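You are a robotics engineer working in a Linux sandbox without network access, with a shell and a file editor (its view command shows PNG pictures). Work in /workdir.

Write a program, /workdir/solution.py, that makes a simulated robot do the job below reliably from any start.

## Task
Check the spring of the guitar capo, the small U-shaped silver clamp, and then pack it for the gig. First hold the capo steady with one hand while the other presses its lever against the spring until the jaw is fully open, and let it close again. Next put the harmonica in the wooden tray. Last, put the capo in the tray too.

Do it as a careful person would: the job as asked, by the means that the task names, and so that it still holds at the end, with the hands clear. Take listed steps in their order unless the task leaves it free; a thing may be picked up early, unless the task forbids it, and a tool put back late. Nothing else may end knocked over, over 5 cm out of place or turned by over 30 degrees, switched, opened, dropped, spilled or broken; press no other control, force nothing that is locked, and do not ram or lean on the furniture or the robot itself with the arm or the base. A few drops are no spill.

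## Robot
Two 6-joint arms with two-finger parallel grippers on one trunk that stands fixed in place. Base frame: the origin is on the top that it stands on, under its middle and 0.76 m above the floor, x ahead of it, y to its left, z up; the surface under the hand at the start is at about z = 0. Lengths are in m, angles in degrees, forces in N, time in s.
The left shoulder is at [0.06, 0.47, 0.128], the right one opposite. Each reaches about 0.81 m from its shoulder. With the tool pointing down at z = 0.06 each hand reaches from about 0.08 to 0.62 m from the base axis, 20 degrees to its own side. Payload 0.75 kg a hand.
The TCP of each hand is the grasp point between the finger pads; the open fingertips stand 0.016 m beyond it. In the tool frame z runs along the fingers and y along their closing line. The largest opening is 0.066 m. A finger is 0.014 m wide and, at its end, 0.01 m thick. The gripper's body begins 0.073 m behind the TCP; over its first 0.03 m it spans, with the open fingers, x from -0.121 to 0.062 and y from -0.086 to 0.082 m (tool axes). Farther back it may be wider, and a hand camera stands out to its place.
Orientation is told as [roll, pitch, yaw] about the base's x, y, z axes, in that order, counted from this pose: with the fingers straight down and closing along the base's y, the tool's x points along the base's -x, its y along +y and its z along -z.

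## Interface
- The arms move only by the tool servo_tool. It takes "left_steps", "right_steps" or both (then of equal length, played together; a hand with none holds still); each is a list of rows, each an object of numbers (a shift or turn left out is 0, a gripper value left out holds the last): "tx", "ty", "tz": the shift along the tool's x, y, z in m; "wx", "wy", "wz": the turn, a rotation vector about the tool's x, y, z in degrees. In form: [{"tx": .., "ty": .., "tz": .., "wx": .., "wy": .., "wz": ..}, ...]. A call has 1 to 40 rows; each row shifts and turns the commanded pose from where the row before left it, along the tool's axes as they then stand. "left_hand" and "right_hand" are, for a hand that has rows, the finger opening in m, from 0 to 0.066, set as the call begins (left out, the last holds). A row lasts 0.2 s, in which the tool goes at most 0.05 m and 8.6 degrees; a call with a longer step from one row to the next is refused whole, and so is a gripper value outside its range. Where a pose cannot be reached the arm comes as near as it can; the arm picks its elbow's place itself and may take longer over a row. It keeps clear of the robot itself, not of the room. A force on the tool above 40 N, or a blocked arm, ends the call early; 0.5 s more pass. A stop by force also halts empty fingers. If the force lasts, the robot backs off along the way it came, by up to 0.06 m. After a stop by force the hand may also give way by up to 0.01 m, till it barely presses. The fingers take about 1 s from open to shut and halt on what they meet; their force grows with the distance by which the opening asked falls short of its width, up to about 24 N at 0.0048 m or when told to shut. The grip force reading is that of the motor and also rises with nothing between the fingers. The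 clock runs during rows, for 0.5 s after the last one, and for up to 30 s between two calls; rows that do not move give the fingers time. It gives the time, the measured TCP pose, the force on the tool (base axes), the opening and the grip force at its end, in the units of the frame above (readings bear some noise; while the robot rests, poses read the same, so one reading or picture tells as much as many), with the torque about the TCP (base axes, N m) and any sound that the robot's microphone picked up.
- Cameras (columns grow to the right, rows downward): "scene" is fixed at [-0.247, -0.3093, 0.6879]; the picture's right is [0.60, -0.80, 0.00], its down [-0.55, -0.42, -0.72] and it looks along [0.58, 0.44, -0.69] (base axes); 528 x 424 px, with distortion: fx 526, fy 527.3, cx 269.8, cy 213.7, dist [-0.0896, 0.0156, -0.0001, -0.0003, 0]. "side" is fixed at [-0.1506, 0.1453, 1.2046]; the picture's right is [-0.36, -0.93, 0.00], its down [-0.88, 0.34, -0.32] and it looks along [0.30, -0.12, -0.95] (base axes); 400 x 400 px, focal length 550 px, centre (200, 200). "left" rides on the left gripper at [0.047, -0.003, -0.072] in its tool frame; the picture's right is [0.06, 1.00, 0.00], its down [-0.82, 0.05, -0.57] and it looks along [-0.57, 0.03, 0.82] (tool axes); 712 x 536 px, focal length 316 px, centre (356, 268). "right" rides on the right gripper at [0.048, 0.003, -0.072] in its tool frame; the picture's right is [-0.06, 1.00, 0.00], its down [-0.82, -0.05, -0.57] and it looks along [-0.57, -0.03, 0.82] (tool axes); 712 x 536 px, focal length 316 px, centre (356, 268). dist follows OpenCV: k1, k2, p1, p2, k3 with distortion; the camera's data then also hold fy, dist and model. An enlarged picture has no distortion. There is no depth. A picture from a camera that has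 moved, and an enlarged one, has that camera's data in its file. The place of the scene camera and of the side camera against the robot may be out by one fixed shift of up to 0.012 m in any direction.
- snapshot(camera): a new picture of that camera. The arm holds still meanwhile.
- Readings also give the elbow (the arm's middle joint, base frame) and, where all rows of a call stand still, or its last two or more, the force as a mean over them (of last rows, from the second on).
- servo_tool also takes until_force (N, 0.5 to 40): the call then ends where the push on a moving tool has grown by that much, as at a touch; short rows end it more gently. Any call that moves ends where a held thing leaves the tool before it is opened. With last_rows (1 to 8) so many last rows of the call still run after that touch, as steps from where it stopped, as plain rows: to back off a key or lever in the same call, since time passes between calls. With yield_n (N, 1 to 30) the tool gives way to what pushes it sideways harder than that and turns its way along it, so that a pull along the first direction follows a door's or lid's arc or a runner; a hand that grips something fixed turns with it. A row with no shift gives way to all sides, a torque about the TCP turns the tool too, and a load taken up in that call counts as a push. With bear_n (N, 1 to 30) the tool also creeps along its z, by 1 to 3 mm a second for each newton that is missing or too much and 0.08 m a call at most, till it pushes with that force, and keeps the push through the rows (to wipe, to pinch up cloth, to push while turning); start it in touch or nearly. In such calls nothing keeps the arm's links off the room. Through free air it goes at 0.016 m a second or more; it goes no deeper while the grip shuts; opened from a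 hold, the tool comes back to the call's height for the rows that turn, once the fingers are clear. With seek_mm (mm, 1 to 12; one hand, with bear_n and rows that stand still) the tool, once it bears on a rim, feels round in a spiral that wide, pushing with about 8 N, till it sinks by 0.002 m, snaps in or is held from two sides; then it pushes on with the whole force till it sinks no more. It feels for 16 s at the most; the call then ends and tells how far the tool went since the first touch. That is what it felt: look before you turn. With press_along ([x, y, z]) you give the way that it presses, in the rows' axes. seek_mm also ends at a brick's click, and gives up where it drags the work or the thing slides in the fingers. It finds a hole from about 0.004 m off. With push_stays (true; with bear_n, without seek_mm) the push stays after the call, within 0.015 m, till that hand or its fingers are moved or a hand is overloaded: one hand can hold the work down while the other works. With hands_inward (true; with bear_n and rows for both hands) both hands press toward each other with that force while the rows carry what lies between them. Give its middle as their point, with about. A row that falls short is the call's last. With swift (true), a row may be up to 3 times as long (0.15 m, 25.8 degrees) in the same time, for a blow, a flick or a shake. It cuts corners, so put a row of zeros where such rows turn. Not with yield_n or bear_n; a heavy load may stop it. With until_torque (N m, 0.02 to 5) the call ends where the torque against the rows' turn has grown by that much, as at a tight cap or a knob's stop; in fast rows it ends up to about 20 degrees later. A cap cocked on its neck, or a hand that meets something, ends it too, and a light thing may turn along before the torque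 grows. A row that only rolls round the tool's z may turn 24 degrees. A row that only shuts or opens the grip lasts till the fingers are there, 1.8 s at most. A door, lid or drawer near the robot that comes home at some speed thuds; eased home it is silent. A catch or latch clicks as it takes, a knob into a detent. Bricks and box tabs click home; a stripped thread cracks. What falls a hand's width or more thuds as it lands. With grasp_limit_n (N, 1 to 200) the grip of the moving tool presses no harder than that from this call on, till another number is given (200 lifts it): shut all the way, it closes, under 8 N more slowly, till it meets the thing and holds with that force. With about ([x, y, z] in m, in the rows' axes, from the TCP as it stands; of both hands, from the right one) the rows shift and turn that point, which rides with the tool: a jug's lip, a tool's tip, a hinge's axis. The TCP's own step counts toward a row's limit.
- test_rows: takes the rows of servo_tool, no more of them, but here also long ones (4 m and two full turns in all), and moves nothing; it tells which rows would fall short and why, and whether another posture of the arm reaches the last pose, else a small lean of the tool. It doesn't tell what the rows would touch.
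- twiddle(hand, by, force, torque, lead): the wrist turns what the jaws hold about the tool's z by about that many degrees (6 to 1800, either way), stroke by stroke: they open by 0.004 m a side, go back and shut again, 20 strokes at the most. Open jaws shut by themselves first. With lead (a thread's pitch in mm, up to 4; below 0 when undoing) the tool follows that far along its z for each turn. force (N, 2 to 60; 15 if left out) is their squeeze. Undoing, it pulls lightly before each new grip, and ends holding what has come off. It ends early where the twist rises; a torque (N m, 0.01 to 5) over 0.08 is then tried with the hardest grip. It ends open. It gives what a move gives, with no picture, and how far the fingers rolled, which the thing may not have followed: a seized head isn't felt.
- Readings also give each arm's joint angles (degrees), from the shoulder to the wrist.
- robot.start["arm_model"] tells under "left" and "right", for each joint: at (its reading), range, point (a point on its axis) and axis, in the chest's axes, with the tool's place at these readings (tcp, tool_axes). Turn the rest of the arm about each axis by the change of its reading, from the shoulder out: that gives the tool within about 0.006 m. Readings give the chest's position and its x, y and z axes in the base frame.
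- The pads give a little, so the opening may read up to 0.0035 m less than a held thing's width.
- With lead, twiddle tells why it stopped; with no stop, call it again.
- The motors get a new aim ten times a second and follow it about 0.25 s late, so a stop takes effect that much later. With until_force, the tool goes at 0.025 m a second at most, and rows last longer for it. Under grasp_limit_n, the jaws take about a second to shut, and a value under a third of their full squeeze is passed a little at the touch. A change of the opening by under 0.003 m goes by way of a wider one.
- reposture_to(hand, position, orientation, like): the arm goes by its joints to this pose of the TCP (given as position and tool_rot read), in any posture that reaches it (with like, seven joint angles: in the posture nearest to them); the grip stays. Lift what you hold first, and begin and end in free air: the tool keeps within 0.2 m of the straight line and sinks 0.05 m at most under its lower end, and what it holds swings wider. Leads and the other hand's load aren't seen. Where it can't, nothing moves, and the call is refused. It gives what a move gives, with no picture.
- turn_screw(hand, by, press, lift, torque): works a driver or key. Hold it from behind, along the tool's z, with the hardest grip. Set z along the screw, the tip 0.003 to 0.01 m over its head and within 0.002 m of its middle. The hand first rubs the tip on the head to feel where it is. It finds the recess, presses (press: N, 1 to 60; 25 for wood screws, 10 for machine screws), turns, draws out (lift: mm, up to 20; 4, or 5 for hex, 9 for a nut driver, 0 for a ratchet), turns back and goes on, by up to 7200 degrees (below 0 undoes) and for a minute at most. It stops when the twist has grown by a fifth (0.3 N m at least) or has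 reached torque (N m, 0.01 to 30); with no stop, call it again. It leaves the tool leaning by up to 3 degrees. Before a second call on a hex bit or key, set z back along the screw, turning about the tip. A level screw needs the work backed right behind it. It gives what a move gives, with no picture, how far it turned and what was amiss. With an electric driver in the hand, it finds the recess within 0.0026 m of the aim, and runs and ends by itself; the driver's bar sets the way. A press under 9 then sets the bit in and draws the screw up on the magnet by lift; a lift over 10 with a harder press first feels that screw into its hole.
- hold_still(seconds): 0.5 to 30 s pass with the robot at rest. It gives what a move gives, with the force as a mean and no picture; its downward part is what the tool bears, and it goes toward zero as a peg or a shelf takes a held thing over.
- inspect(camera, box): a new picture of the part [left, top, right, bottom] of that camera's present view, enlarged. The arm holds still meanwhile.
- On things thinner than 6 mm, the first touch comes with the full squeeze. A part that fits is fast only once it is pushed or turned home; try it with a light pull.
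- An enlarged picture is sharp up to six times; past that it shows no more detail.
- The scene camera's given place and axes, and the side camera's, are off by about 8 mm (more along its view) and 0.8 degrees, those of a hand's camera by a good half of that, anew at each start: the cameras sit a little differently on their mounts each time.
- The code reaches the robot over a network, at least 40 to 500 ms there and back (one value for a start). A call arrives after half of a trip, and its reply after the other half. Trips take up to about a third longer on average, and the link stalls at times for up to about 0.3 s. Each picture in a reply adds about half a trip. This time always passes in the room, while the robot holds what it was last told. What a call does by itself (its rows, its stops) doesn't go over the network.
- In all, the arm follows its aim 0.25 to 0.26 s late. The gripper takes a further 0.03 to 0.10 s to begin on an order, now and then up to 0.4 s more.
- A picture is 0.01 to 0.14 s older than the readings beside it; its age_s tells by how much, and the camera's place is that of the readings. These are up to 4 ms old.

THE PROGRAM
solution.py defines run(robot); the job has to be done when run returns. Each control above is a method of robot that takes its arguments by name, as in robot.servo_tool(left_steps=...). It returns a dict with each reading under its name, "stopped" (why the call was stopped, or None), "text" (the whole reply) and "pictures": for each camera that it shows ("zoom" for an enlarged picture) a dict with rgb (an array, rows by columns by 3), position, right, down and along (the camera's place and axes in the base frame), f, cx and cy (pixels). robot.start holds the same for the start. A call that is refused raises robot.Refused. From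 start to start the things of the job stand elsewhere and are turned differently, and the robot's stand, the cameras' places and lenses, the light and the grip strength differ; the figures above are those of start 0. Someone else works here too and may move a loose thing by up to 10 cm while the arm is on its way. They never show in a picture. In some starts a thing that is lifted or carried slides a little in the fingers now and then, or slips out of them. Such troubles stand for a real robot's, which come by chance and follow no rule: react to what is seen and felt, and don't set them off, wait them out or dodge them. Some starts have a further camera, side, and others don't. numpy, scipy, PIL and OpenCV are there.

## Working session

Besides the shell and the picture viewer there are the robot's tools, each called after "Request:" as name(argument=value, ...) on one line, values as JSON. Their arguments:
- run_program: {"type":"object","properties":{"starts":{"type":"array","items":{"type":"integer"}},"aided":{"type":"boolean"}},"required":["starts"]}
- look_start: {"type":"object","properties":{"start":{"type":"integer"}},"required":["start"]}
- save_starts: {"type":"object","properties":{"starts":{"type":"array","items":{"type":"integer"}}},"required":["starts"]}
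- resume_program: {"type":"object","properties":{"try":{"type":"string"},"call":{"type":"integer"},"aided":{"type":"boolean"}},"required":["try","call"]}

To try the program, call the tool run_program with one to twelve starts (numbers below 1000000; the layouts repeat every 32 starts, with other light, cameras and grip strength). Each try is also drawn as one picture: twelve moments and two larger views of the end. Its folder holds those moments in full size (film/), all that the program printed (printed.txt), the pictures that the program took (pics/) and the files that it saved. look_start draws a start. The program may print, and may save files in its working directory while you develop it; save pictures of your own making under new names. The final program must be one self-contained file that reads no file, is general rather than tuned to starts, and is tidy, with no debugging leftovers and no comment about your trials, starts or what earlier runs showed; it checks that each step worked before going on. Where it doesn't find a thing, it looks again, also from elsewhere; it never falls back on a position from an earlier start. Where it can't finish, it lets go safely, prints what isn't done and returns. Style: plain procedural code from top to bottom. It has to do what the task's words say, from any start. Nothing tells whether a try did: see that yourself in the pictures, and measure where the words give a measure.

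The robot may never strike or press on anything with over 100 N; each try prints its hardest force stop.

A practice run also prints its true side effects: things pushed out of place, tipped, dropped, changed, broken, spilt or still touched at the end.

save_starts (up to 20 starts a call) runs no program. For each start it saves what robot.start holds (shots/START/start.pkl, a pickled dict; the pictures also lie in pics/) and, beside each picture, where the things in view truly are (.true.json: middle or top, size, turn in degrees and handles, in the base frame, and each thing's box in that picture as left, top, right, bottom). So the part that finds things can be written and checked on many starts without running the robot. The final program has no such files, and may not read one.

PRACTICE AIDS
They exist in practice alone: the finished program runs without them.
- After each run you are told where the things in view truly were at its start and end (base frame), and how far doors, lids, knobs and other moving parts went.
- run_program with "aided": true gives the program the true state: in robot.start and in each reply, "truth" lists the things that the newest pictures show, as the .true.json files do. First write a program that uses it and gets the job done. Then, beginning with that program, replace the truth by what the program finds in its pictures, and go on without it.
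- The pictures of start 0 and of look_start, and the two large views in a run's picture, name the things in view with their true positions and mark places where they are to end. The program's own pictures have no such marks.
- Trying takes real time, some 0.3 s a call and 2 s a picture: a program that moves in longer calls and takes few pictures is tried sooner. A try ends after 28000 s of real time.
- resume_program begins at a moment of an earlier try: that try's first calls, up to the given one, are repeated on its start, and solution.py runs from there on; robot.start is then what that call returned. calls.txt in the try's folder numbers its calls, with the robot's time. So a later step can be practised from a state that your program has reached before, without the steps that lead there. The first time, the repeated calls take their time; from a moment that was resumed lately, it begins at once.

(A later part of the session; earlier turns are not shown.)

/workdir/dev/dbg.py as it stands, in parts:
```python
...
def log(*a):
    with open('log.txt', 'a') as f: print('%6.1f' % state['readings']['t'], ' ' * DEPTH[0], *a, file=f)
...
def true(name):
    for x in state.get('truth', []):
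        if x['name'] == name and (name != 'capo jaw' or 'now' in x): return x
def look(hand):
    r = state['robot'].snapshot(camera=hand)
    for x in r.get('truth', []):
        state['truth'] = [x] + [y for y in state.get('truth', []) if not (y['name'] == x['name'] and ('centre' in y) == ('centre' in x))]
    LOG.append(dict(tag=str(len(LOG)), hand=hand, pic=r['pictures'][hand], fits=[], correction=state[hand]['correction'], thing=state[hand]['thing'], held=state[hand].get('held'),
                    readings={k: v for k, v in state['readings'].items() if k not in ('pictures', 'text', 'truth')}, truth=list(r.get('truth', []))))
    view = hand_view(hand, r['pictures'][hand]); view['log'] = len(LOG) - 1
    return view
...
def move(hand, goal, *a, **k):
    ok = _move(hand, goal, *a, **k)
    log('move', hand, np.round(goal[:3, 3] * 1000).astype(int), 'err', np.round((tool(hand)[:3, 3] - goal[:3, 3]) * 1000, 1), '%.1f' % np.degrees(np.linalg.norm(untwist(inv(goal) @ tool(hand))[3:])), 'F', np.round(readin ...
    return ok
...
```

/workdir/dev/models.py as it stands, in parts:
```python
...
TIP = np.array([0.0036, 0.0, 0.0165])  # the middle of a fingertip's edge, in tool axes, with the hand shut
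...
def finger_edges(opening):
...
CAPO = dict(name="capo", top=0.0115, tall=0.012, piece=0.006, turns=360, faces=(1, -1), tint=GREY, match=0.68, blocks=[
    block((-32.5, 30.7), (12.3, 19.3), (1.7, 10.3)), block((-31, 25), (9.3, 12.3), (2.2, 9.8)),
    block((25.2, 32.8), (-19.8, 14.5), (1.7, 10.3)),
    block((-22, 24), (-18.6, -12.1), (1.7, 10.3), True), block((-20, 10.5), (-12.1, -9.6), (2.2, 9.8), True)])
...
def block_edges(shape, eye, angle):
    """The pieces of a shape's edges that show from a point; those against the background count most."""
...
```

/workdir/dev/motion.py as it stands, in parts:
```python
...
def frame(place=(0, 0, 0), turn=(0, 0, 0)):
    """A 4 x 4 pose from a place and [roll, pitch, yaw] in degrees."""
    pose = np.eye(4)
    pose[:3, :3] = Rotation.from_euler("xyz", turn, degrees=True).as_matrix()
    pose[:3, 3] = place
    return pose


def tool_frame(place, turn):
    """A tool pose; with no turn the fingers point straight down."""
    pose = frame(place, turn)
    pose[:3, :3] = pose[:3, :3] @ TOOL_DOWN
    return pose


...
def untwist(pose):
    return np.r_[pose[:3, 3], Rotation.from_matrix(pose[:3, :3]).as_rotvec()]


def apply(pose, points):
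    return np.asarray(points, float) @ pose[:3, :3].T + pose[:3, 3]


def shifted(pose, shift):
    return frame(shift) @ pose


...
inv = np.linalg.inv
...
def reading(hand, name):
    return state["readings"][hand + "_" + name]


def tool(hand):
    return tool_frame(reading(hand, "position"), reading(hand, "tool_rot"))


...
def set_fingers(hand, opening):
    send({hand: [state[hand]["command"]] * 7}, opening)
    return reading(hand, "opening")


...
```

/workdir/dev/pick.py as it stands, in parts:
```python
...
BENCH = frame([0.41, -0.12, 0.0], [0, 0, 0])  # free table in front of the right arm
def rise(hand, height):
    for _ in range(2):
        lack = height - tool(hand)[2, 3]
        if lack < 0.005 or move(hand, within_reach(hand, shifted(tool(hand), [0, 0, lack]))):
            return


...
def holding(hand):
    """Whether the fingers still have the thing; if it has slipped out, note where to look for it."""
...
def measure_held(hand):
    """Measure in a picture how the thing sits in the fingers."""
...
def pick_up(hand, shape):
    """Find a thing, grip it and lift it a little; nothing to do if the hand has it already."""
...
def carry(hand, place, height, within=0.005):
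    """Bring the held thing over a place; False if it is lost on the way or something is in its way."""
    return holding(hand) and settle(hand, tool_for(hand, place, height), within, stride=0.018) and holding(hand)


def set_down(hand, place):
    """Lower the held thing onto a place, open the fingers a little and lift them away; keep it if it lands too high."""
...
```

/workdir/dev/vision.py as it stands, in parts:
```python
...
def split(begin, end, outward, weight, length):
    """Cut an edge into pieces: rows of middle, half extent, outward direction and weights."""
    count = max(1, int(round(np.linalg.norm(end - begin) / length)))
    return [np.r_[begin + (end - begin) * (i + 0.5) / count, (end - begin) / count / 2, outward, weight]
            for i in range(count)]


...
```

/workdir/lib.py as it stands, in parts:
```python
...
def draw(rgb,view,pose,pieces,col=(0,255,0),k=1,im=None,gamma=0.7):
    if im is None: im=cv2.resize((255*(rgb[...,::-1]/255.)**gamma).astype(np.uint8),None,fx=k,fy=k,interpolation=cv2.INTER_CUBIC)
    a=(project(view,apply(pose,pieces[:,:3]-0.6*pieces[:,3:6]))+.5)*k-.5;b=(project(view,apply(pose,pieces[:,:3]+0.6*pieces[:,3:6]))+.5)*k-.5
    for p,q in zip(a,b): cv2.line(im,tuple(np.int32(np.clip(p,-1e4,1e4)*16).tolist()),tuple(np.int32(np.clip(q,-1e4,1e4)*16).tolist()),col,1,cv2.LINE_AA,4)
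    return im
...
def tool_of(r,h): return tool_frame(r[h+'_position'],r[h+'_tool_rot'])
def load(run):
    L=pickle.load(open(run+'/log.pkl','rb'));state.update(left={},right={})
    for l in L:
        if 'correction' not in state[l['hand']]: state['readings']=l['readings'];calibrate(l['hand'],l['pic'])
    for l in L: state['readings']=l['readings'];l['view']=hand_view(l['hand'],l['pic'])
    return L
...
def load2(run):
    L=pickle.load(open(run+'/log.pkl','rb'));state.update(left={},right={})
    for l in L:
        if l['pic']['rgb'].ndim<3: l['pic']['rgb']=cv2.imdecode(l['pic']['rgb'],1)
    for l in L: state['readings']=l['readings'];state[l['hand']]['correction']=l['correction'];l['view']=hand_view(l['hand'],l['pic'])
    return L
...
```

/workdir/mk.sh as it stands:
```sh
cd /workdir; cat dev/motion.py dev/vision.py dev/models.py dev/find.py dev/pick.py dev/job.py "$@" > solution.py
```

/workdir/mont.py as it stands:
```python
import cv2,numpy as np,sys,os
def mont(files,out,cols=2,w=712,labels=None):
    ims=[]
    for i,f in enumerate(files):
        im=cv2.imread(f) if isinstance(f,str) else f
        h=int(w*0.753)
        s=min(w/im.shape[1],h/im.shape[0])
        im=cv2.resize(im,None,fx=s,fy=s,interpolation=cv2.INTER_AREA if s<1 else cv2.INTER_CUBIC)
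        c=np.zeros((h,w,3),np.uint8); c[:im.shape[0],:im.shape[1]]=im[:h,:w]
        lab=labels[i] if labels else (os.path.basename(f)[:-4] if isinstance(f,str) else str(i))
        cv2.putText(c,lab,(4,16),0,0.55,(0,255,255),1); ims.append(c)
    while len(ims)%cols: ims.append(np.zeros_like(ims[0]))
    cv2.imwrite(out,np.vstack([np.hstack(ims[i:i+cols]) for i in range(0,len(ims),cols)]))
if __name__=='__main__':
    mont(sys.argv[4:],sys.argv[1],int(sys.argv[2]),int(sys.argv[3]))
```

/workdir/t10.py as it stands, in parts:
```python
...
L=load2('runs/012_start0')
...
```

View /workdir/runs/020_start6/film.png

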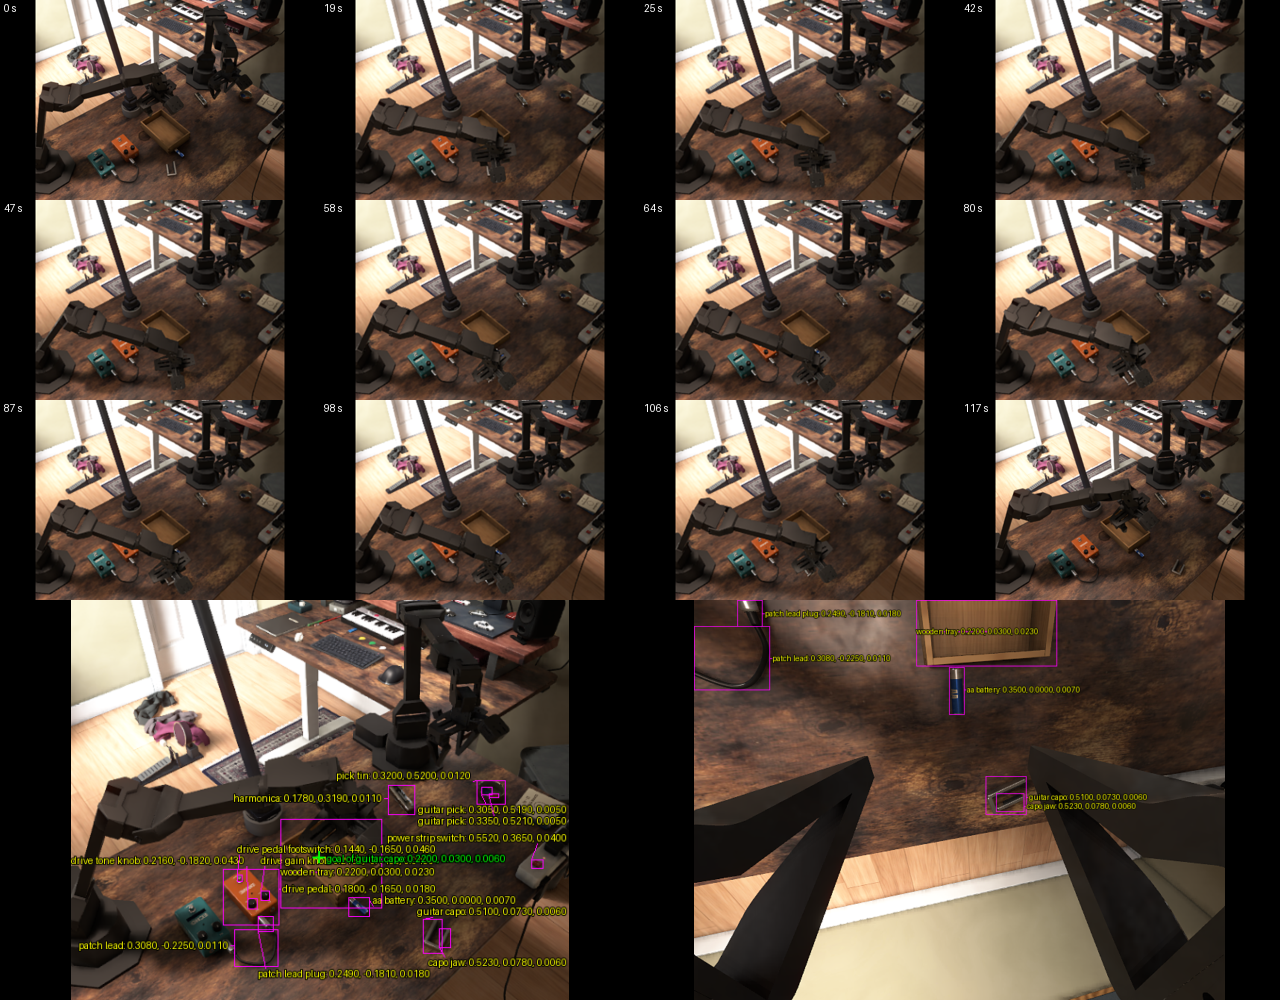

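```bash
cd /workdir; grep -h "fingers right 0.0000" runs/01[6-9]*/log.txt runs/02*/log.txt | awk '{printf "%s/%s ", $5, $6}'; echo; for d in runs/01[6-9]* runs/02*; do grep -H -B2 "STOPPED" $d/log.txt | grep -v "FIT\|<\|>" | cut -c1-150; done; grep -n "open 0.000" runs/018_start6/log.txt | cut -c1-120; python - <<'E'
import json,glob
for s in (0,6,8):
    for x in json.load(open(glob.glob(f'/workdir/shots/{s}/pics/*scene.true.json')[0])):
        if isinstance(x,dict) and 'capo' in x.get('name',''): print(s,x)
E
```

```text
0.0092/24.4 0.009/26.7 0.0088/32.3 0.009/32.9 0.0089/33.4 0.0088/33.0 0.0084/26.9 0.009/29.0 0.0086/33.0 0.0086/32.6 0.009/29.0 0.0088/33.5 0.0093/32.9 0.0098/33.1 0.0098/33.1 0.0098/32.7 0.0099/33.4 0.0099/32.6 0.0091/32.7 0.009/33.2 0.0091/32.8 0.0089/33.2 0.0089/23.4 0.0091/32.8 0.0095/33.4 
runs/016_start2/log.txt- 115.1    fingers left 0.0000 0.0005 0.0
runs/016_start2/log.txt: 117.5   STOPPED stopped in row 9 (right hand): the held thing left the tool; the commanded pose is now the measured one
--
runs/016_start2/log.txt- 139.2     move left [180 362 116] err [-0.4 -0.5  0.8] 0.2 F [ 6 -9  4] open 0.0206
runs/016_start2/log.txt: 141.6     STOPPED stopped in row 5 (left hand): the force on the tool passed its limit at 40 N (the readings are from after t
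runs/016_start2/log.txt- 141.6     move left [171 356  67] err [ 4.6 -3.  13.9] 1.4 F [-3  0 -3] open 0.0154
runs/016_start2/log.txt: 143.8     STOPPED stopped in row 4 (left hand): the force on the tool passed its limit at 40 N (the readings are from after t
runs/017_start13/log.txt- 131.6   move left [377 -27 144] err [ -5.6  -5.9 -16.3] 1.8 F [ 11 -22 -11] open 0.0087
runs/017_start13/log.txt: 133.2   STOPPED stopped in row 4 (left hand): the force on the tool passed its limit at 40 N (the readings are from after th
--
runs/017_start13/log.txt: 137.5   STOPPED stopped in row 8 (left hand): the held thing left the tool; the commanded pose is now the measured one
--
runs/017_start13/log.txt- 390.2     move left [156 119  43] err [-0.  -5.8  7.4] 1.7 F [  1 -15  24] open 0.0271
runs/017_start13/log.txt- 391.9     move left [156 119  43] err [ 0.3 -5.4  7.3] 1.6 F [  1 -17  32] open 0.0271
runs/017_start13/log.txt: 393.4     STOPPED stopped in row 3 (left hand): the force on the tool passed its limit at 40 N (the readings are from after 
--
runs/017_start13/log.txt- 396.9     move left [156 119  43] err [ 0.5 -5.3  7.1] 1.6 F [ 0 -9 21] open 0.0272
runs/017_start13/log.txt- 398.6     move left [156 119  43] err [ 0.6 -5.1  7.1] 1.5 F [ 0 -8 29] open 0.0272
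runs/017_start13/log.txt: 400.2     STOPPED stopped in row 4 (left hand): the force on the tool passed its limit at 40 N (the readings are from after 
--
runs/017_start13/log.txt- 403.8     move left [156 119  43] err [ 0.6 -4.3  7. ] 1.4 F [ 0 -2 18] open 0.0272
runs/017_start13/log.txt- 405.5     move left [156 119  43] err [ 0.6 -4.1  7. ] 1.3 F [ 1 -8 29] open 0.0272
runs/017_start13/log.txt: 407.1     STOPPED stopped in row 4 (left hand): the force on the tool passed its limit at 40 N (the readings are from after 
runs/017_start18/log.txt- 253.2     fingers left 0.0440 0.0438 0.2
runs/017_start18/log.txt- 253.2     move left [251 118  42] err [ 1.8 -6.5 14.5] 2.4 F [-1  3 26] open 0.0438
runs/017_start18/log.txt: 255.1     STOPPED stopped in row 4 (left hand): the force on the tool passed its limit at 42 N (the readings are from after 
--
runs/017_start18/log.txt- 290.3     move left [218 130  17] err [ 1.1 -0.9  7.9] 0.3 F [ 1  5 32] open 0.0452
runs/017_start18/log.txt: 291.8     STOPPED stopped in row 3 (left hand): the force on the tool passed its limit at 53 N (the readings are from after 
--
runs/017_start18/log.txt- 332.9     move left [217 129  17] err [ 0.7 -1.7  9. ] 0.6 F [-2  8 29] open 0.0445
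runs/017_start18/log.txt: 334.4     STOPPED stopped in row 3 (left hand): the force on the tool passed its limit at 47 N (the readings are from after 
--
runs/017_start18/log.txt- 375.8     move left [218 129  18] err [ 0.5 -0.   7.8] 0.3 F [ 0  2 25] open 0.0444
runs/017_start18/log.txt: 377.2     STOPPED stopped in row 3 (left hand): the force on the tool passed its limit at 51 N (the readings are from after 
--
runs/017_start18/log.txt- 420.0     move left [219 130  18] err [-1.4 -0.5  7.5] 0.6 F [ 0  1 24] open 0.0441
runs/017_start18/log.txt: 421.6     STOPPED stopped in row 4 (left hand): the force on the tool passed its limit at 46 N (the readings are from after 
--
runs/017_start18/log.txt- 462.0     move left [218 129  17] err [ 0.6 -1.1  7.9] 0.3 F [ 0  5 34] open 0.0449
runs/017_start18/log.txt: 463.5     STOPPED stopped in row 2 (left hand): the force on the tool passed its limit at 52 N (the readings are from after 
runs/017_start2/log.txt- 128.1   move left [393 -19 147] err [ -6.1  -5.9 -16.2] 1.8 F [ 14 -22 -12] open 0.0003
runs/017_start2/log.txt: 129.6   STOPPED stopped in row 4 (left hand): the force on the tool passed its limit at 40 N (the readings are from after the
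runs/017_start23/log.txt- 172.9   move left [379 -29 157] err [ -5.   -4.8 -16.3] 1.5 F [ 13 -23 -12] open 0.0085
runs/017_start23/log.txt: 174.8   STOPPED stopped in row 5 (left hand): the held thing left the tool; the commanded pose is now the measured one
runs/018_start13/log.txt- 157.0    fingers left 0.0000 0.0093 31.6
runs/018_start13/log.txt: 160.2   STOPPED stopped in row 10 (left hand): the held thing left the tool; the commanded pose is now the measured one
runs/018_start18/log.txt: 275.6    STOPPED stopped in row 1 (left hand): the held thing left the tool; the commanded pose is now the measured one
runs/018_start5/log.txt- 162.9   move left [379 -11 131] err [ -3.4  -2.6 -12.6] 1.4 F [ 15 -22 -15] open 0.0093
runs/018_start5/log.txt: 164.3   STOPPED stopped in row 3 (left hand): the held thing left the tool; the commanded pose is now the measured one
runs/018_start6/log.txt:  85.7      STOPPED stopped in row 1 (right hand): the held thing left the tool; the commanded pose is now the measured one
--
runs/018_start6/log.txt: 123.2    STOPPED stopped in row 6 (right hand): the held thing left the tool; the commanded pose is now the measured one
--
runs/018_start6/log.txt: 157.2      STOPPED stopped in row 1 (right hand): the held thing left the tool; the commanded pose is now the measured one
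--
runs/018_start6/log.txt: 199.6      STOPPED stopped in row 1 (right hand): the held thing left the tool; the commanded pose is now the measured one
runs/018_start8/log.txt- 241.9   move left [385 -40 145] err [ -3.7  -1.6 -15.7] 2.0 F [ 17 -16  -3] open 0.0379
runs/018_start8/log.txt: 243.5   STOPPED stopped in row 5 (left hand): the held thing left the tool; the commanded pose is now the measured one
runs/020_start6/log.txt- 105.7    move right [ 425 -105   80] err [-0.3  0.9  0.9] 0.1 F [-1  0 -8] open 0.0089
runs/020_start6/log.txt: 111.1    STOPPED stopped in row 22 (right hand): the held thing left the tool; the commanded pose is now the measured one
76:  84.7    move right [ 424 -102   70] err [-0.6  0.3  1.5] 0.1 F [-1  0 -8] open 0.0001
80:  85.7      move right [ 424 -101  120] err [ -0.2  -0.2 -47.5] 0.0 F [1 1 1] open 0.0001
141: 156.2     move right [481 -57  42] err [-2.  -0.3 -3.8] 0.5 F [21 21 -1] open 0.0002
146: 157.2      move right [478 -59 120] err [  1.4   0.5 -80.4] 5.1 F [-7 -7 -1] open 0.0002
181: 198.6    move right [486 -59  70] err [-0.7 -0.6  2. ] 0.1 F [-1  0 -7] open 0.0002
185: 199.6      move right [485 -61 120] err [  1.4   0.9 -44.4] 3.7 F [-16 -15  -4] open 0.0002
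```

```bash
cd /workdir && cat > t32.py <<'E'
import sys
exec(open('lib.py').read())
ims=[];lab=[]
for a in sys.argv[1:]:
    run,i=a.split(':');L=load2('runs/'+run);l=L[int(i)];v=l['view']
    r=max(l['fits'],key=lambda f:f[3][2]);sh=r[0];r=r[3]
    im=draw(l['pic']['rgb'],v,r[0],block_edges(sh,apply(inv(r[0]),v['camera'][:3,3]),r[1]),k=2,gamma=.6)
    im=draw(None,v,tool_of(l['readings'],l['hand']),finger_edges(l['readings'][l['hand']+'_opening']),(0,0,255),k=2,im=im)
    ims.append(im[60:660,400:1040]);lab.append(a)
    print(a,'corr',untwist(l['correction'])*[1e3,1e3,1e3,57.3,57.3,57.3],l['pic']['f'])
mont(ims,'pics/m.png',3,520,lab)
E
python t32.py 020_start6:3 020_start6:4 020_start6:9 020_start17:4 020_start17:5 020_start3:5
```

```text
020_start6:3 corr [ 4.5976  0.5448 -0.4338 -0.1606  0.0239  0.5095] 316.0
020_start6:4 corr [ 4.5976  0.5448 -0.4338 -0.1606  0.0239  0.5095] 316.0
020_start6:9 corr [ 4.5976  0.5448 -0.4338 -0.1606  0.0239  0.5095] 316.0
020_start17:4 corr [ 1.5399  5.5928 -1.3121 -0.1705 -0.2019  0.4559] 316.0
020_start17:5 corr [ 1.5399  5.5928 -1.3121 -0.1705 -0.2019  0.4559] 316.0
020_start3:5 corr [-0.5793 -2.239  -0.7291 -0.4335 -0.3808 -0.0424] 316.0
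```

View /workdir/pics/m.png

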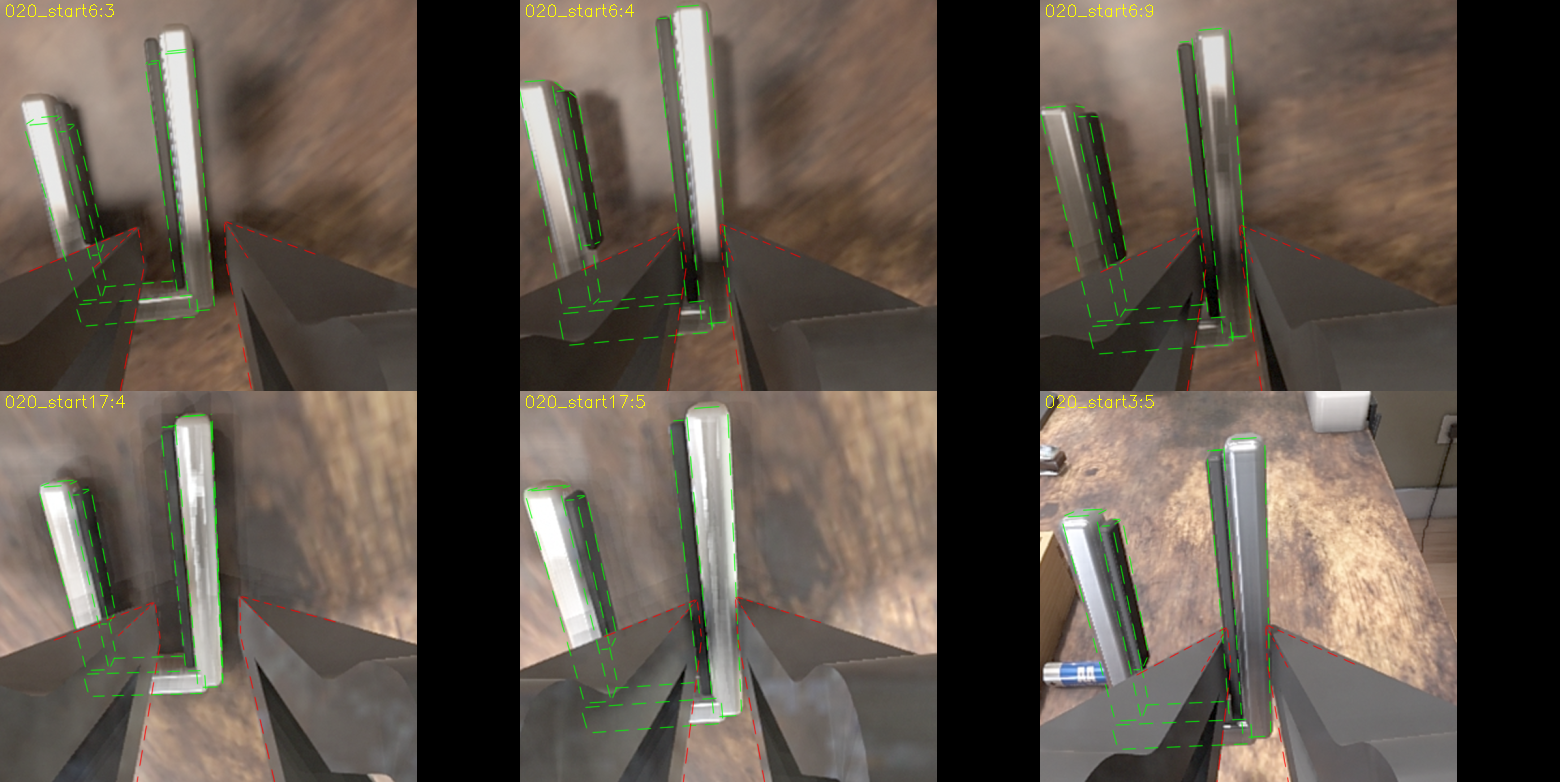

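```bash
cd /workdir && cat > dev/p9.py <<'E'

def probe(x, y, yaw):
    set_fingers('right', 0)
    for z in (0.04, 0.024, 0.021, 0.018, 0.015, 0.012, 0.009, 0.006, 0.003, 0.0, -0.003):
        goal = tool_frame([x, y, z], [0, 0, yaw])
        move('right', goal, stride=0.012); move('right', goal, stride=0.012)
        if z < 0.024 and tool('right')[2, 3] - z > 0.004: break
    log('TABLE', tool('right')[2, 3]); z = tool('right')[2, 3]
    rise('right', 0.1)
    return z
def check_spring():
    global CAPO_GRIP
    z = probe(0.42, -0.16, 0)
    for x in (0.003, 0.003, 0.003, 0.003):
        CAPO_GRIP = tool_frame([x, 0.0143, 0.001], [0, 0, 0]) @ frame(-TIP)
        if not pick_up('right', CAPO): return False
        for h in (0.05, 0.07, 0.05, 0.07):
            if holding('right'):
                move('right', shifted(tool('right'), [0, 0, h - tool('right')[2, 3]])); look('right')
                log('LIFT', h, true('guitar capo')['centre'], tool('right')[:3, 3], reading('right', 'opening'))
        if measure_held('right') and carry('right', BENCH, 0.03): set_down('right', BENCH)
    return False
E
sh mk.sh dev/dbg.py dev/p9.py
```

```text
(no output)
```

Request:
run_program(starts=[6], aided=true)

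```text
start 6: the program ran to its end; ended at 332 s after 159 calls; force stops 1, the hardest at 40 N; side effects: none; picture: runs/021_start6/film.png
truly, at the start (base frame, m): guitar capo middle [0.384, -0.078, 0.006], turned -34.0 degrees; capo jaw middle [0.376, -0.089, 0.006], turned to -0.0 degrees (shut 0.0, open 25.0); harmonica middle [0.178, 0.319, 0.011], turned -17.0 degrees; wooden tray top [0.22, 0.03, 0.006], turned 0.0 degrees; drive gain knob middle [0.216, -0.148, 0.043], turned to 135.0 degrees (shut 0.0, open 270.0); drive tone knob middle [0.216, -0.182, 0.043], turned to 135.0 degrees (shut 0.0, open 270.0); wooden tray middle [0.22, 0.03, 0.023], turned 0.0 degrees; aa battery middle [0.35, 0.0, 0.007], turned 0.0 degrees; patch lead plug middle [0.249, -0.181, 0.018], turned -90.0 degrees; drive pedal footswitch middle [0.144, -0.165, 0.046], slid to -0.0 (shut 0.0, open 0.002); drive pedal middle [0.18, -0.165, 0.018], turned -90.0 degrees; patch lead middle [0.308, -0.225, 0.011]; power strip switch middle [0.552, 0.365, 0.04], turned to 12.0 degrees (shut -12.0, open 12.0); echo time knob middle [0.216, -0.268, 0.043], turned to 135.0 degrees (shut 0.0, open 270.0); patch lead plug middle [0.249, -0.269, 0.018], turned -90.0 degrees; echo mix knob middle [0.216, -0.302, 0.043], turned to 135.0 degrees (shut 0.0, open 270.0)
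truly, at the end (base frame, m): guitar capo middle [0.405, -0.115, 0.006], turned -3.0 degrees; capo jaw middle [0.404, -0.129, 0.006], turned to -0.0 degrees (shut 0.0, open 25.0); harmonica middle [0.178, 0.319, 0.011], turned -17.0 degrees; wooden tray top [0.22, 0.03, 0.006], turned 0.0 degrees; patch lead middle [0.308, -0.225, 0.011]; patch lead plug middle [0.249, -0.269, 0.018], turned -90.0 degrees; echo time knob middle [0.216, -0.268, 0.043], turned to 135.0 degrees (shut 0.0, open 270.0); patch lead plug middle [0.249, -0.181, 0.018], turned -90.0 degrees; drive tone knob middle [0.216, -0.182, 0.043], turned to 135.0 degrees (shut 0.0, open 270.0); echo mix knob middle [0.216, -0.302, 0.043], turned to 135.0 degrees (shut 0.0, open 270.0); drive gain knob middle [0.216, -0.148, 0.043], turned to 135.0 degrees (shut 0.0, open 270.0); pick tin middle [0.32, 0.52, 0.012], turned 0.0 degrees; guitar pick middle [0.305, 0.519, 0.005], turned 0.0 degrees; echo pedal middle [0.18, -0.285, 0.018], turned -90.0 degrees; guitar pick middle [0.335, 0.521, 0.005], turned -180.0 degrees; drive pedal middle [0.18, -0.165, 0.018], turned -90.0 degrees
truly, parts that move: capo jaw turns from 0 (shut) to 25 (open) degrees: -0 at the start, -0 to -0 on the way, -0 at the end; drive gain knob turns from 0 (shut) to 270 (open) degrees: 135 at the start, 135 to 135 on the way, 135 at the end; drive tone knob turns from 0 (shut) to 270 (open) degrees: 135 at the start, 135 to 135 on the way, 135 at the end; drive pedal footswitch slides from 0 (shut) to 2 (open) mm: -0 at the start, -0 to -0 on the way, -0 at the end; power strip switch turns from -12 (shut) to 12 (open) degrees: 12 at the start, 12 to 12 on the way, 12 at the end; echo time knob turns from 0 (shut) to 270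 (open) degrees: 135 at the start, 135 to 135 on the way, 135 at the end; echo mix knob turns from 0 (shut) to 270 (open) degrees: 135 at the start, 135 to 135 on the way, 135 at the end
Not done: check the capo's spring; put the harmonica in the tray; put the capo in the tray
```

```bash
cd /workdir && cut -c1-150 runs/021_start6/log.txt | awk '!/FIT/ || !seen[$3]++' | sed -n '1,22p' | cut -c1-90; cut -c1-150 runs/021_start6/log.txt | grep -A3 "TABLE\|LIFT\|STOP\|fingers right 0.0000\|< measure\|< come_down" | grep "TABLE\|LIFT\|STOP\|fingers right 0.0000\|< measure\|< come_down"; python t30.py | tail -5
```

```text
   3.2  move left [300 320 220] err [ 0.9 -0.6  0.9] 0.6 F [11 -7  6] open 0.066
   6.1  fingers right 0.0000 0.0 24.9
  13.3  move right [ 420 -160   40] err [-0.9  1.7 -0.1] 0.3 F [1 3 6] open 0.0
  14.9  move right [ 420 -160   40] err [-1.  -0.2 -0.8] 0.5 F [14 13 -2] open 0.0
  16.6  move right [ 420 -160   24] err [ 2.  -0.1  4.5] 0.4 F [4 1 7] open 0.0
  18.1  move right [ 420 -160   24] err [ 0.4 -0.4 -0.8] 0.1 F [4 2 5] open 0.0
  19.6  move right [ 420 -160   21] err [-1.2 -1.3 -1.2] 0.5 F [4 3 5] open 0.0
  21.1  move right [ 420 -160   21] err [ 1.   0.1 -0.6] 0.3 F [-12 -12   0] open 0.0
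  22.7  move right [ 420 -160   18] err [-0.9 -0.5 -0.9] 0.2 F [2 2 6] open 0.0
  24.2  move right [ 420 -160   18] err [-0.2 -0.5 -0.9] 0.3 F [-12 -10   2] open 0.0
  25.7  move right [ 420 -160   15] err [-0.2 -0.8  1.2] 0.4 F [-1 -1  4] open 0.0
  27.2  move right [ 420 -160   15] err [ 0.3  0.6 -0.5] 0.2 F [5 4 2] open 0.0
  28.7  move right [ 420 -160   12] err [-0.2 -0.3  0. ] 0.1 F [-2 -2  4] open 0.0
  30.2  move right [ 420 -160   12] err [-0.1 -0.3 -1. ] 0.1 F [-1 -2  3] open 0.0
  31.7  move right [ 420 -160    9] err [0.6 0.4 1. ] 0.3 F [1 1 8] open 0.0
  33.2  move right [ 420 -160    9] err [0.5 0.3 1. ] 0.3 F [-9 -9  5] open 0.0
  34.7  move right [ 420 -160    6] err [0.5 0.2 3.8] 0.4 F [ 4  1 17] open 0.0
  36.2  move right [ 420 -160    6] err [0.6 0.2 3.9] 0.4 F [-7 -6 19] open 0.0
  37.8  move right [ 420 -160    3] err [0.5 0.2 6.8] 0.6 F [-5 -6 28] open 0.0
  39.0  STOPPED stopped in row 3 (right hand): the force on the tool passed its limit at 4
  39.0  move right [ 420 -160    3] err [1.  3.7 7.6] 1.0 F [5 5 0] open 0.0
  39.0  TABLE 0.0106
   6.1  fingers right 0.0000 0.0 24.9
  39.0  STOPPED stopped in row 3 (right hand): the force on the tool passed its limit at 40 N (the readings are from after the stop); the commanded po
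  39.0  TABLE 0.0106
  72.6   < come_down True
  74.9   fingers right 0.0000 0.0088 32.9
  77.1   < measure_held True held (14.0 14.0 25.1 | 178.2 -1.8 -178.3)
  79.9  LIFT 0.05 [0.381, -0.079, 0.046] [ 0.4061 -0.0776  0.0495] 0.0087
  81.9  LIFT 0.07 [0.38, -0.079, 0.066] [ 0.4055 -0.0781  0.0703] 0.0087
  83.9  LIFT 0.05 [0.381, -0.078, 0.051] [ 0.4067 -0.0771  0.0557] 0.0087
  85.7  LIFT 0.07 [0.38, -0.079, 0.061] [ 0.4057 -0.0775  0.0656] 0.0087
  85.7  < measure_held True held (14.2 13.8 25.1 | 177.8 -2.9 -178.8)
 137.4   < come_down True
 139.6   fingers right 0.0000 0.0096 33.7
 141.8   < measure_held False held (6.8 14.3 19.5 | 180.0 0.2 180.0)
 142.8    STOPPED stopped in row 1 (right hand): the held thing left the tool; the commanded pose is now the measured one
 182.4   < come_down True
 184.7   fingers right 0.0000 0.0091 32.8
 186.8   < measure_held True held (12.5 13.8 20.8 | -180.0 -6.9 179.8)
 190.2  LIFT 0.05 [0.401, -0.107, 0.043] [ 0.4188 -0.0978  0.0495] 0.0091
 192.2  LIFT 0.07 [0.402, -0.106, 0.065] [ 0.4197 -0.0963  0.0711] 0.0091
 194.2  LIFT 0.05 [0.401, -0.107, 0.047] [ 0.4192 -0.0979  0.0541] 0.0091
 196.0  LIFT 0.07 [0.401, -0.107, 0.059] [ 0.4188 -0.0976  0.0652] 0.0091
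 196.0  < measure_held True held (12.9 13.9 20.7 | 179.5 -9.1 -179.9)
 238.9   < come_down True
 241.1   fingers right 0.0000 0.0097 33.3
 243.2   < measure_held True held (12.3 13.9 20.8 | 179.6 -6.5 179.9)
 246.2  LIFT 0.05 [0.404, -0.116, 0.043] [ 0.4206 -0.1056  0.0496] 0.0089
 248.2  LIFT 0.07 [0.402, -0.117, 0.065] [ 0.4195 -0.1067  0.071 ] 0.0089
 250.2  LIFT 0.05 [0.404, -0.116, 0.048] [ 0.421  -0.1057  0.0552] 0.0089
 251.9  LIFT 0.07 [0.405, -0.116, 0.06] [ 0.4216 -0.1049  0.0659] 0.0089
 251.9  < measure_held True held (13.1 13.7 20.3 | 179.3 -9.3 179.7)
 300.2   < come_down True
 302.6   fingers right 0.0000 0.0102 32.6
 304.8   < measure_held True held (12.9 14.2 19.6 | 180.0 -6.8 -179.4)
 308.0  LIFT 0.05 [0.404, -0.117, 0.045] [ 0.4208 -0.1066  0.0509] 0.0088
 309.7  LIFT 0.07 [0.403, -0.117, 0.065] [ 0.4206 -0.1067  0.07  ] 0.0088
 311.7  LIFT 0.05 [0.403, -0.118, 0.048] [ 0.4208 -0.107   0.0546] 0.0088
 313.5  LIFT 0.07 [0.402, -0.118, 0.062] [ 0.4198 -0.1072  0.067 ] 0.0088
 313.5  < measure_held True held (13.0 13.8 19.7 | 179.1 -8.4 179.4)
021_start6 capo fit z [-16, -14, -13, -10, -12, -13] raw pred [ 6.6 14.  22. ] held [14.  14.  25.1] -1.8 dz 3.1 tcp z 8.9 0.0088
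021_start6 capo fit z [-22, 4, -11, -10, -9, -9] raw pred [ 6.3 15.5 20.4] held [ 6.8 14.3 19.5] 0.2 dz -0.9 tcp z 11.3 0.0096
021_start6 capo fit z [-21, 6, -11, -10, -9, -10] raw pred [ 7.8 16.5 20. ] held [12.5 13.8 20.8] -6.9 dz 0.8 tcp z 11.0 0.0091
021_start6 capo fit z [-22, 5, -10, -10, -8, -11] raw pred [ 7.8 16.3 21.7] held [12.3 13.9 20.8] -6.5 dz -0.9 tcp z 10.3 0.0097
021_start6 capo fit z [-23, 6, -11, -10, -8, -10] raw pred [ 6.7 15.  21.6] held [12.9 14.2 19.6] -6.8 dz -2.0 tcp z 11.2 0.0102
```

```bash
cd /workdir; grep -n "FIT" runs/021_start6/log.txt | awk '{print $4}' | uniq -c | awk '$1>4{printf "%s ",$2}'; cat > t33.py <<'E'
import sys
exec(open('lib.py').read())
ims=[];lab=[]
for a in sys.argv[1:]:
    run,i,x,z=a.split(':');L=load2('runs/'+run);l=L[int(i)];v=l['view']
    r=max(l['fits'],key=lambda f:f[3][2]);sh=r[0];r=r[3];T=tool_of(l['readings'],l['hand'])
    im=draw(l['pic']['rgb'],v,r[0],block_edges(sh,apply(inv(r[0]),v['camera'][:3,3]),r[1]),k=3,gamma=.5)
    p=T@inv(tool_frame([float(x)/1e3,.014,float(z)/1e3],[0,0,0]))
    im=draw(None,v,p,block_edges(sh,apply(inv(p),v['camera'][:3,3]),0),(0,0,255),k=3,im=im)
    ims.append(im[60:860,680:1200]);lab.append(a)
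mont(ims,'pics/m.png',3,520,lab)
E
python t33.py 021_start6:4:6.6:16.5 021_start6:18:7.8:17.5 020_start17:4:12:17.5; python - <<'E'
import json,glob
for s in (0,6,8):
    d=json.load(open(glob.glob(f'/workdir/shots/{s}/pics/*scene.true.json')[0]))
    print(str(d)[:400])
E
```

```text
4 9 18 23 28 33 38 43 {'time_s': 0.0, 'things': [{'name': 'guitar capo', 'centre': [0.336, -0.143, 0.006], 'size': [0.066, 0.039, 0.012], 'yaw': -36.0, 'tilt': 0, 'foot_top_z': [0.0, 0.012], 'box': [380, 254, 425, 275]}, {'name': 'capo jaw', 'centre': [0.328, -0.154, 0.006], 'moves': 'turns', 'axis': [0.0, 0.0, 1.0], 'pivot': [0.349, -0.171, 0.006], 'now': -0.0, 'shut_open': [0.0, 25.0], 'box': [393, 269, 420, 280]}, {
{'time_s': 0.0, 'things': [{'name': 'guitar capo', 'centre': [0.384, -0.078, 0.006], 'size': [0.066, 0.039, 0.012], 'yaw': -34.0, 'tilt': 0, 'foot_top_z': [0.0, 0.012], 'box': [279, 342, 300, 375]}, {'name': 'capo jaw', 'centre': [0.376, -0.089, 0.006], 'moves': 'turns', 'axis': [0.0, 0.0, 1.0], 'pivot': [0.397, -0.106, 0.006], 'now': -0.0, 'shut_open': [0.0, 25.0], 'box': [277, 348, 283, 369]}, {
{'time_s': 0.0, 'things': [{'name': 'guitar capo', 'centre': [0.388, -0.003, 0.006], 'size': [0.066, 0.039, 0.012], 'yaw': -19.0, 'tilt': 0, 'foot_top_z': [0.0, 0.012], 'box': [202, 220, 221, 244]}, {'name': 'capo jaw', 'centre': [0.383, -0.016, 0.006], 'moves': 'turns', 'axis': [0.0, 0.0, 1.0], 'pivot': [0.408, -0.027, 0.006], 'now': -0.0, 'shut_open': [0.0, 25.0], 'box': [218, 222, 228, 238]}, {
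```

View /workdir/pics/m.png

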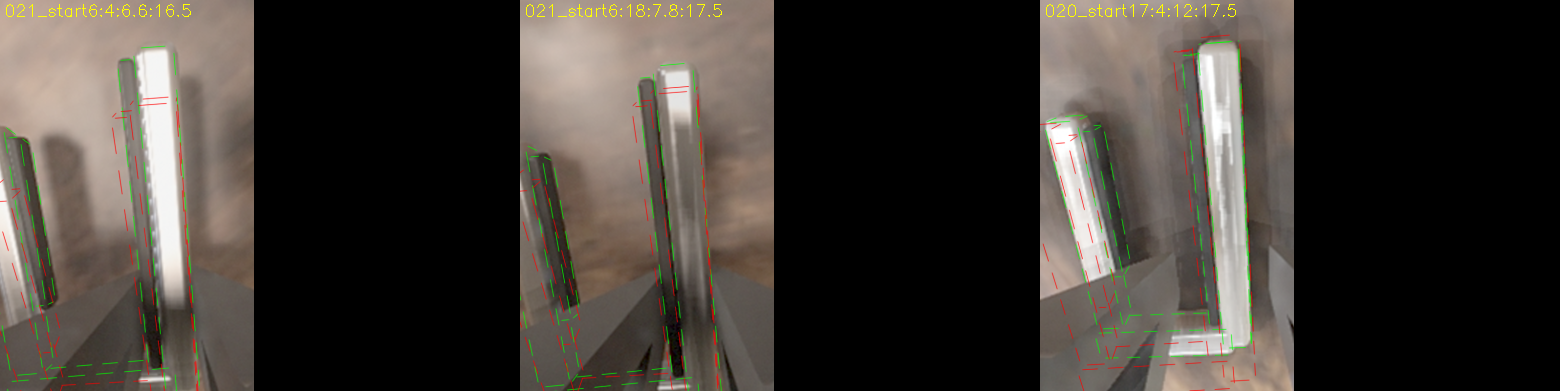

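```bash
cd /workdir && grep -B7 "< come_down True" runs/021_start6/log.txt | grep "move\|come" | cut -c1-110; grep -A8 "139.6" runs/021_start6/log.txt | cut -c1-150; grep -A3 " 142.8" runs/021_start6/log.txt | cut -c1-150; grep "FIT" runs/021_start6/log.txt | grep "FIT 1[0-5] " | cut -c1-150; cat runs/021_start6/calls.txt | sed -n 60,75p | cut -c1-200
```

```text
  64.7    move right [407 -78  24] err [1.1 1.1 4.1] 0.6 F [4 3 5] open 0.0202
  66.2    move right [407 -78  24] err [ 0.7  0.3 -0.6] 0.4 F [2 3 6] open 0.0202
  71.1    move right [407 -77   4] err [ 0.3 -0.7  5. ] 0.6 F [ 7  7 15] open 0.0206
  72.6    move right [408 -77  14] err [-0.8 -0.2 -5.1] 0.3 F [-1 -1 -6] open 0.02
  72.6   < come_down True
 126.7    move right [ 421 -107   24] err [-0.2 -0.3 -2. ] 0.1 F [-5 -3 -2] open 0.0196
 128.3    move right [ 421 -107   24] err [ 0.6 -0.  -1.4] 0.2 F [ 2  4 -6] open 0.0196
 129.8    move right [ 421 -107   24] err [0.7 0.3 0.9] 0.2 F [-2 -2 -8] open 0.0196
 135.8    move right [ 420 -102    9] err [0.1 0.1 4.1] 0.4 F [4 2 4] open 0.0196
 137.4    move right [ 420 -102    9] err [-0.2  0.4  2.3] 0.5 F [-14 -16   4] open 0.0201
 137.4   < come_down True
 171.2    move right [ 419 -102   24] err [-0.3  0.5  2.1] 0.5 F [ -9 -10  -1] open 0.0203
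 172.8    move right [ 419 -102   24] err [0.  0.3 2.1] 0.4 F [-5 -6  1] open 0.0203
 179.4    move right [419 -98   8] err [-0.1  0.1  3.2] 0.5 F [-15 -17   7] open 0.0207
 180.9    move right [419 -98   8] err [-0.1  0.3  3.1] 0.4 F [ 2  3 18] open 0.0208
 182.4    move right [419 -97  14] err [ 0.5  0.6 -3. ] 0.6 F [ 0  0 -3] open 0.0202
 182.4   < come_down True
 229.9    move right [ 419 -111   25] err [-0.4  0.  -0.4] 0.2 F [4 1 5] open 0.0199
 235.8    move right [ 420 -107    6] err [ 0.2 -0.3  5.3] 0.5 F [-16 -17  10] open 0.0205
 237.3    move right [ 420 -107    6] err [ 0.1 -0.1  5.3] 0.6 F [-2 -1 24] open 0.0212
 238.9    move right [ 420 -107   16] err [ 1.4  2.  -5.7] 1.2 F [ 9 10 -1] open 0.0196
 238.9   < come_down True
 289.6    move right [ 420 -111   24] err [ 0.6  1.5 -0.1] 0.3 F [3 2 5] open 0.0202
 291.1    move right [ 420 -111   24] err [-1.3 -0.5 -2.5] 0.2 F [14 16 -2] open 0.0202
 292.5    move right [ 420 -111   24] err [-0.3  0.5  0.3] 0.2 F [-2 -2 -7] open 0.0202
 298.7    move right [ 420 -107    7] err [0.6 0.6 4.2] 0.5 F [-15 -17   7] open 0.0205
 300.2    move right [ 420 -107    7] err [0.7 0.8 4.2] 0.6 F [-9 -9 13] open 0.021
 300.2   < come_down True
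 139.6   fingers right 0.0000 0.0096 33.7
 141.8   move right [ 420 -102   40] err [-1.  -0.3 -7.9] 0.7 F [-1 -2 -8] open 0.0
 141.8   > measure_held right
 141.8   < measure_held False held (6.8 14.3 19.5 | 180.0 0.2 180.0)
 141.8   > search right capo
 142.8    STOPPED stopped in row 1 (right hand): the held thing left the tool; the commanded pose is now the measured one
 142.8    move right [ 419 -102  120] err [  0.2  -0.4 -85.6] 0.0 F [1 1 2] open 0.0
 145.1    move right [ 419 -102  120] err [-1.5  0.6 -4. ] 0.2 F [-1 -1 -8] open 0.0
 147.5    fingers right 0.0660 0.0662 0.0
 142.8    STOPPED stopped in row 1 (right hand): the held thing left the tool; the commanded pose is now the measured one
 142.8    move right [ 419 -102  120] err [  0.2  -0.4 -85.6] 0.0 F [1 1 2] open 0.0
 145.1    move right [ 419 -102  120] err [-1.5  0.6 -4. ] 0.2 F [-1 -1 -8] open 0.0
 147.5    fingers right 0.0660 0.0662 0.0
 147.5    move right [ 382 -116  230] err [ 0.3 -1.3  1.5] 0.2 F [ 0 -2 -9] open 0.0662
 101.8    FIT 10 capo (436.0 -148.4 1.4 | -0.5 -1.1 -6.1) jaw 0.0 m 0.98 s 1.00 TRUE [0.406, -0.111, 0.006] -7.0 -0.0
 113.9    FIT 11 capo (423.1 -133.7 -22.1 | -0.9 -1.4 -3.8) jaw -0.0 m 0.84 s 1.00 TRUE [0.406, -0.111, 0.006] -7.0 -0.0
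 113.9    FIT 11 capo (431.5 -135.4 4.3 | -0.4 0.1 -4.0) jaw -0.0 m 0.43 s 1.00 TRUE [0.406, -0.111, 0.006] -7.0 -0.0
 120.3    FIT 12 capo (415.8 -123.2 -11.1 | -3.5 -3.0 -1.4) jaw 0.0 m 0.86 s 1.00 TRUE [0.406, -0.111, 0.006] -7.0 -0.0
 120.3    FIT 12 capo (415.5 -123.0 -10.2 | -2.1 -1.4 -1.3) jaw 0.0 m 0.86 s 1.00 TRUE [0.406, -0.111, 0.006] -7.0 -0.0
 129.8    FIT 13 capo (413.1 -116.9 -9.1 | -2.6 -2.9 -1.5) jaw -0.0 m 0.91 s 0.67 TRUE [0.406, -0.111, 0.006] -7.0 -0.0
 129.8    FIT 13 capo (413.1 -116.7 -8.9 | -1.0 -0.8 -1.9) jaw -0.0 m 0.89 s 0.69 TRUE [0.406, -0.111, 0.006] -7.0 -0.0
 147.5    FIT 14 capo (433.5 -143.7 0.3 | -1.3 -1.6 -5.9) jaw -0.0 m 0.98 s 1.00 TRUE [0.403, -0.106, 0.006] -6.0 -0.0
 156.3    FIT 15 capo (421.9 -128.1 -20.7 | 0.2 -1.8 -3.7) jaw 0.0 m 0.85 s 1.00 TRUE [0.403, -0.106, 0.006] -6.0 -0.0
 156.3    FIT 15 capo (420.2 -128.5 5.5 | -0.7 0.3 -3.1) jaw 0.0 m 0.47 s 1.00 TRUE [0.403, -0.106, 0.006] -6.0 -0.0
60 129.8 s servo_tool
61 130.0 s snapshot
62 135.8 s servo_tool
63 137.4 s servo_tool
64 139.6 s servo_tool
65 141.8 s servo_tool
66 142.8 s servo_tool
67 145.1 s servo_tool
68 147.5 s servo_tool
69 147.7 s snapshot
70 156.3 s servo_tool
71 156.4 s snapshot
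72 161.8 s servo_tool
73 161.9 s snapshot
74 166.7 s servo_tool
75 168.2 s servo_tool
```

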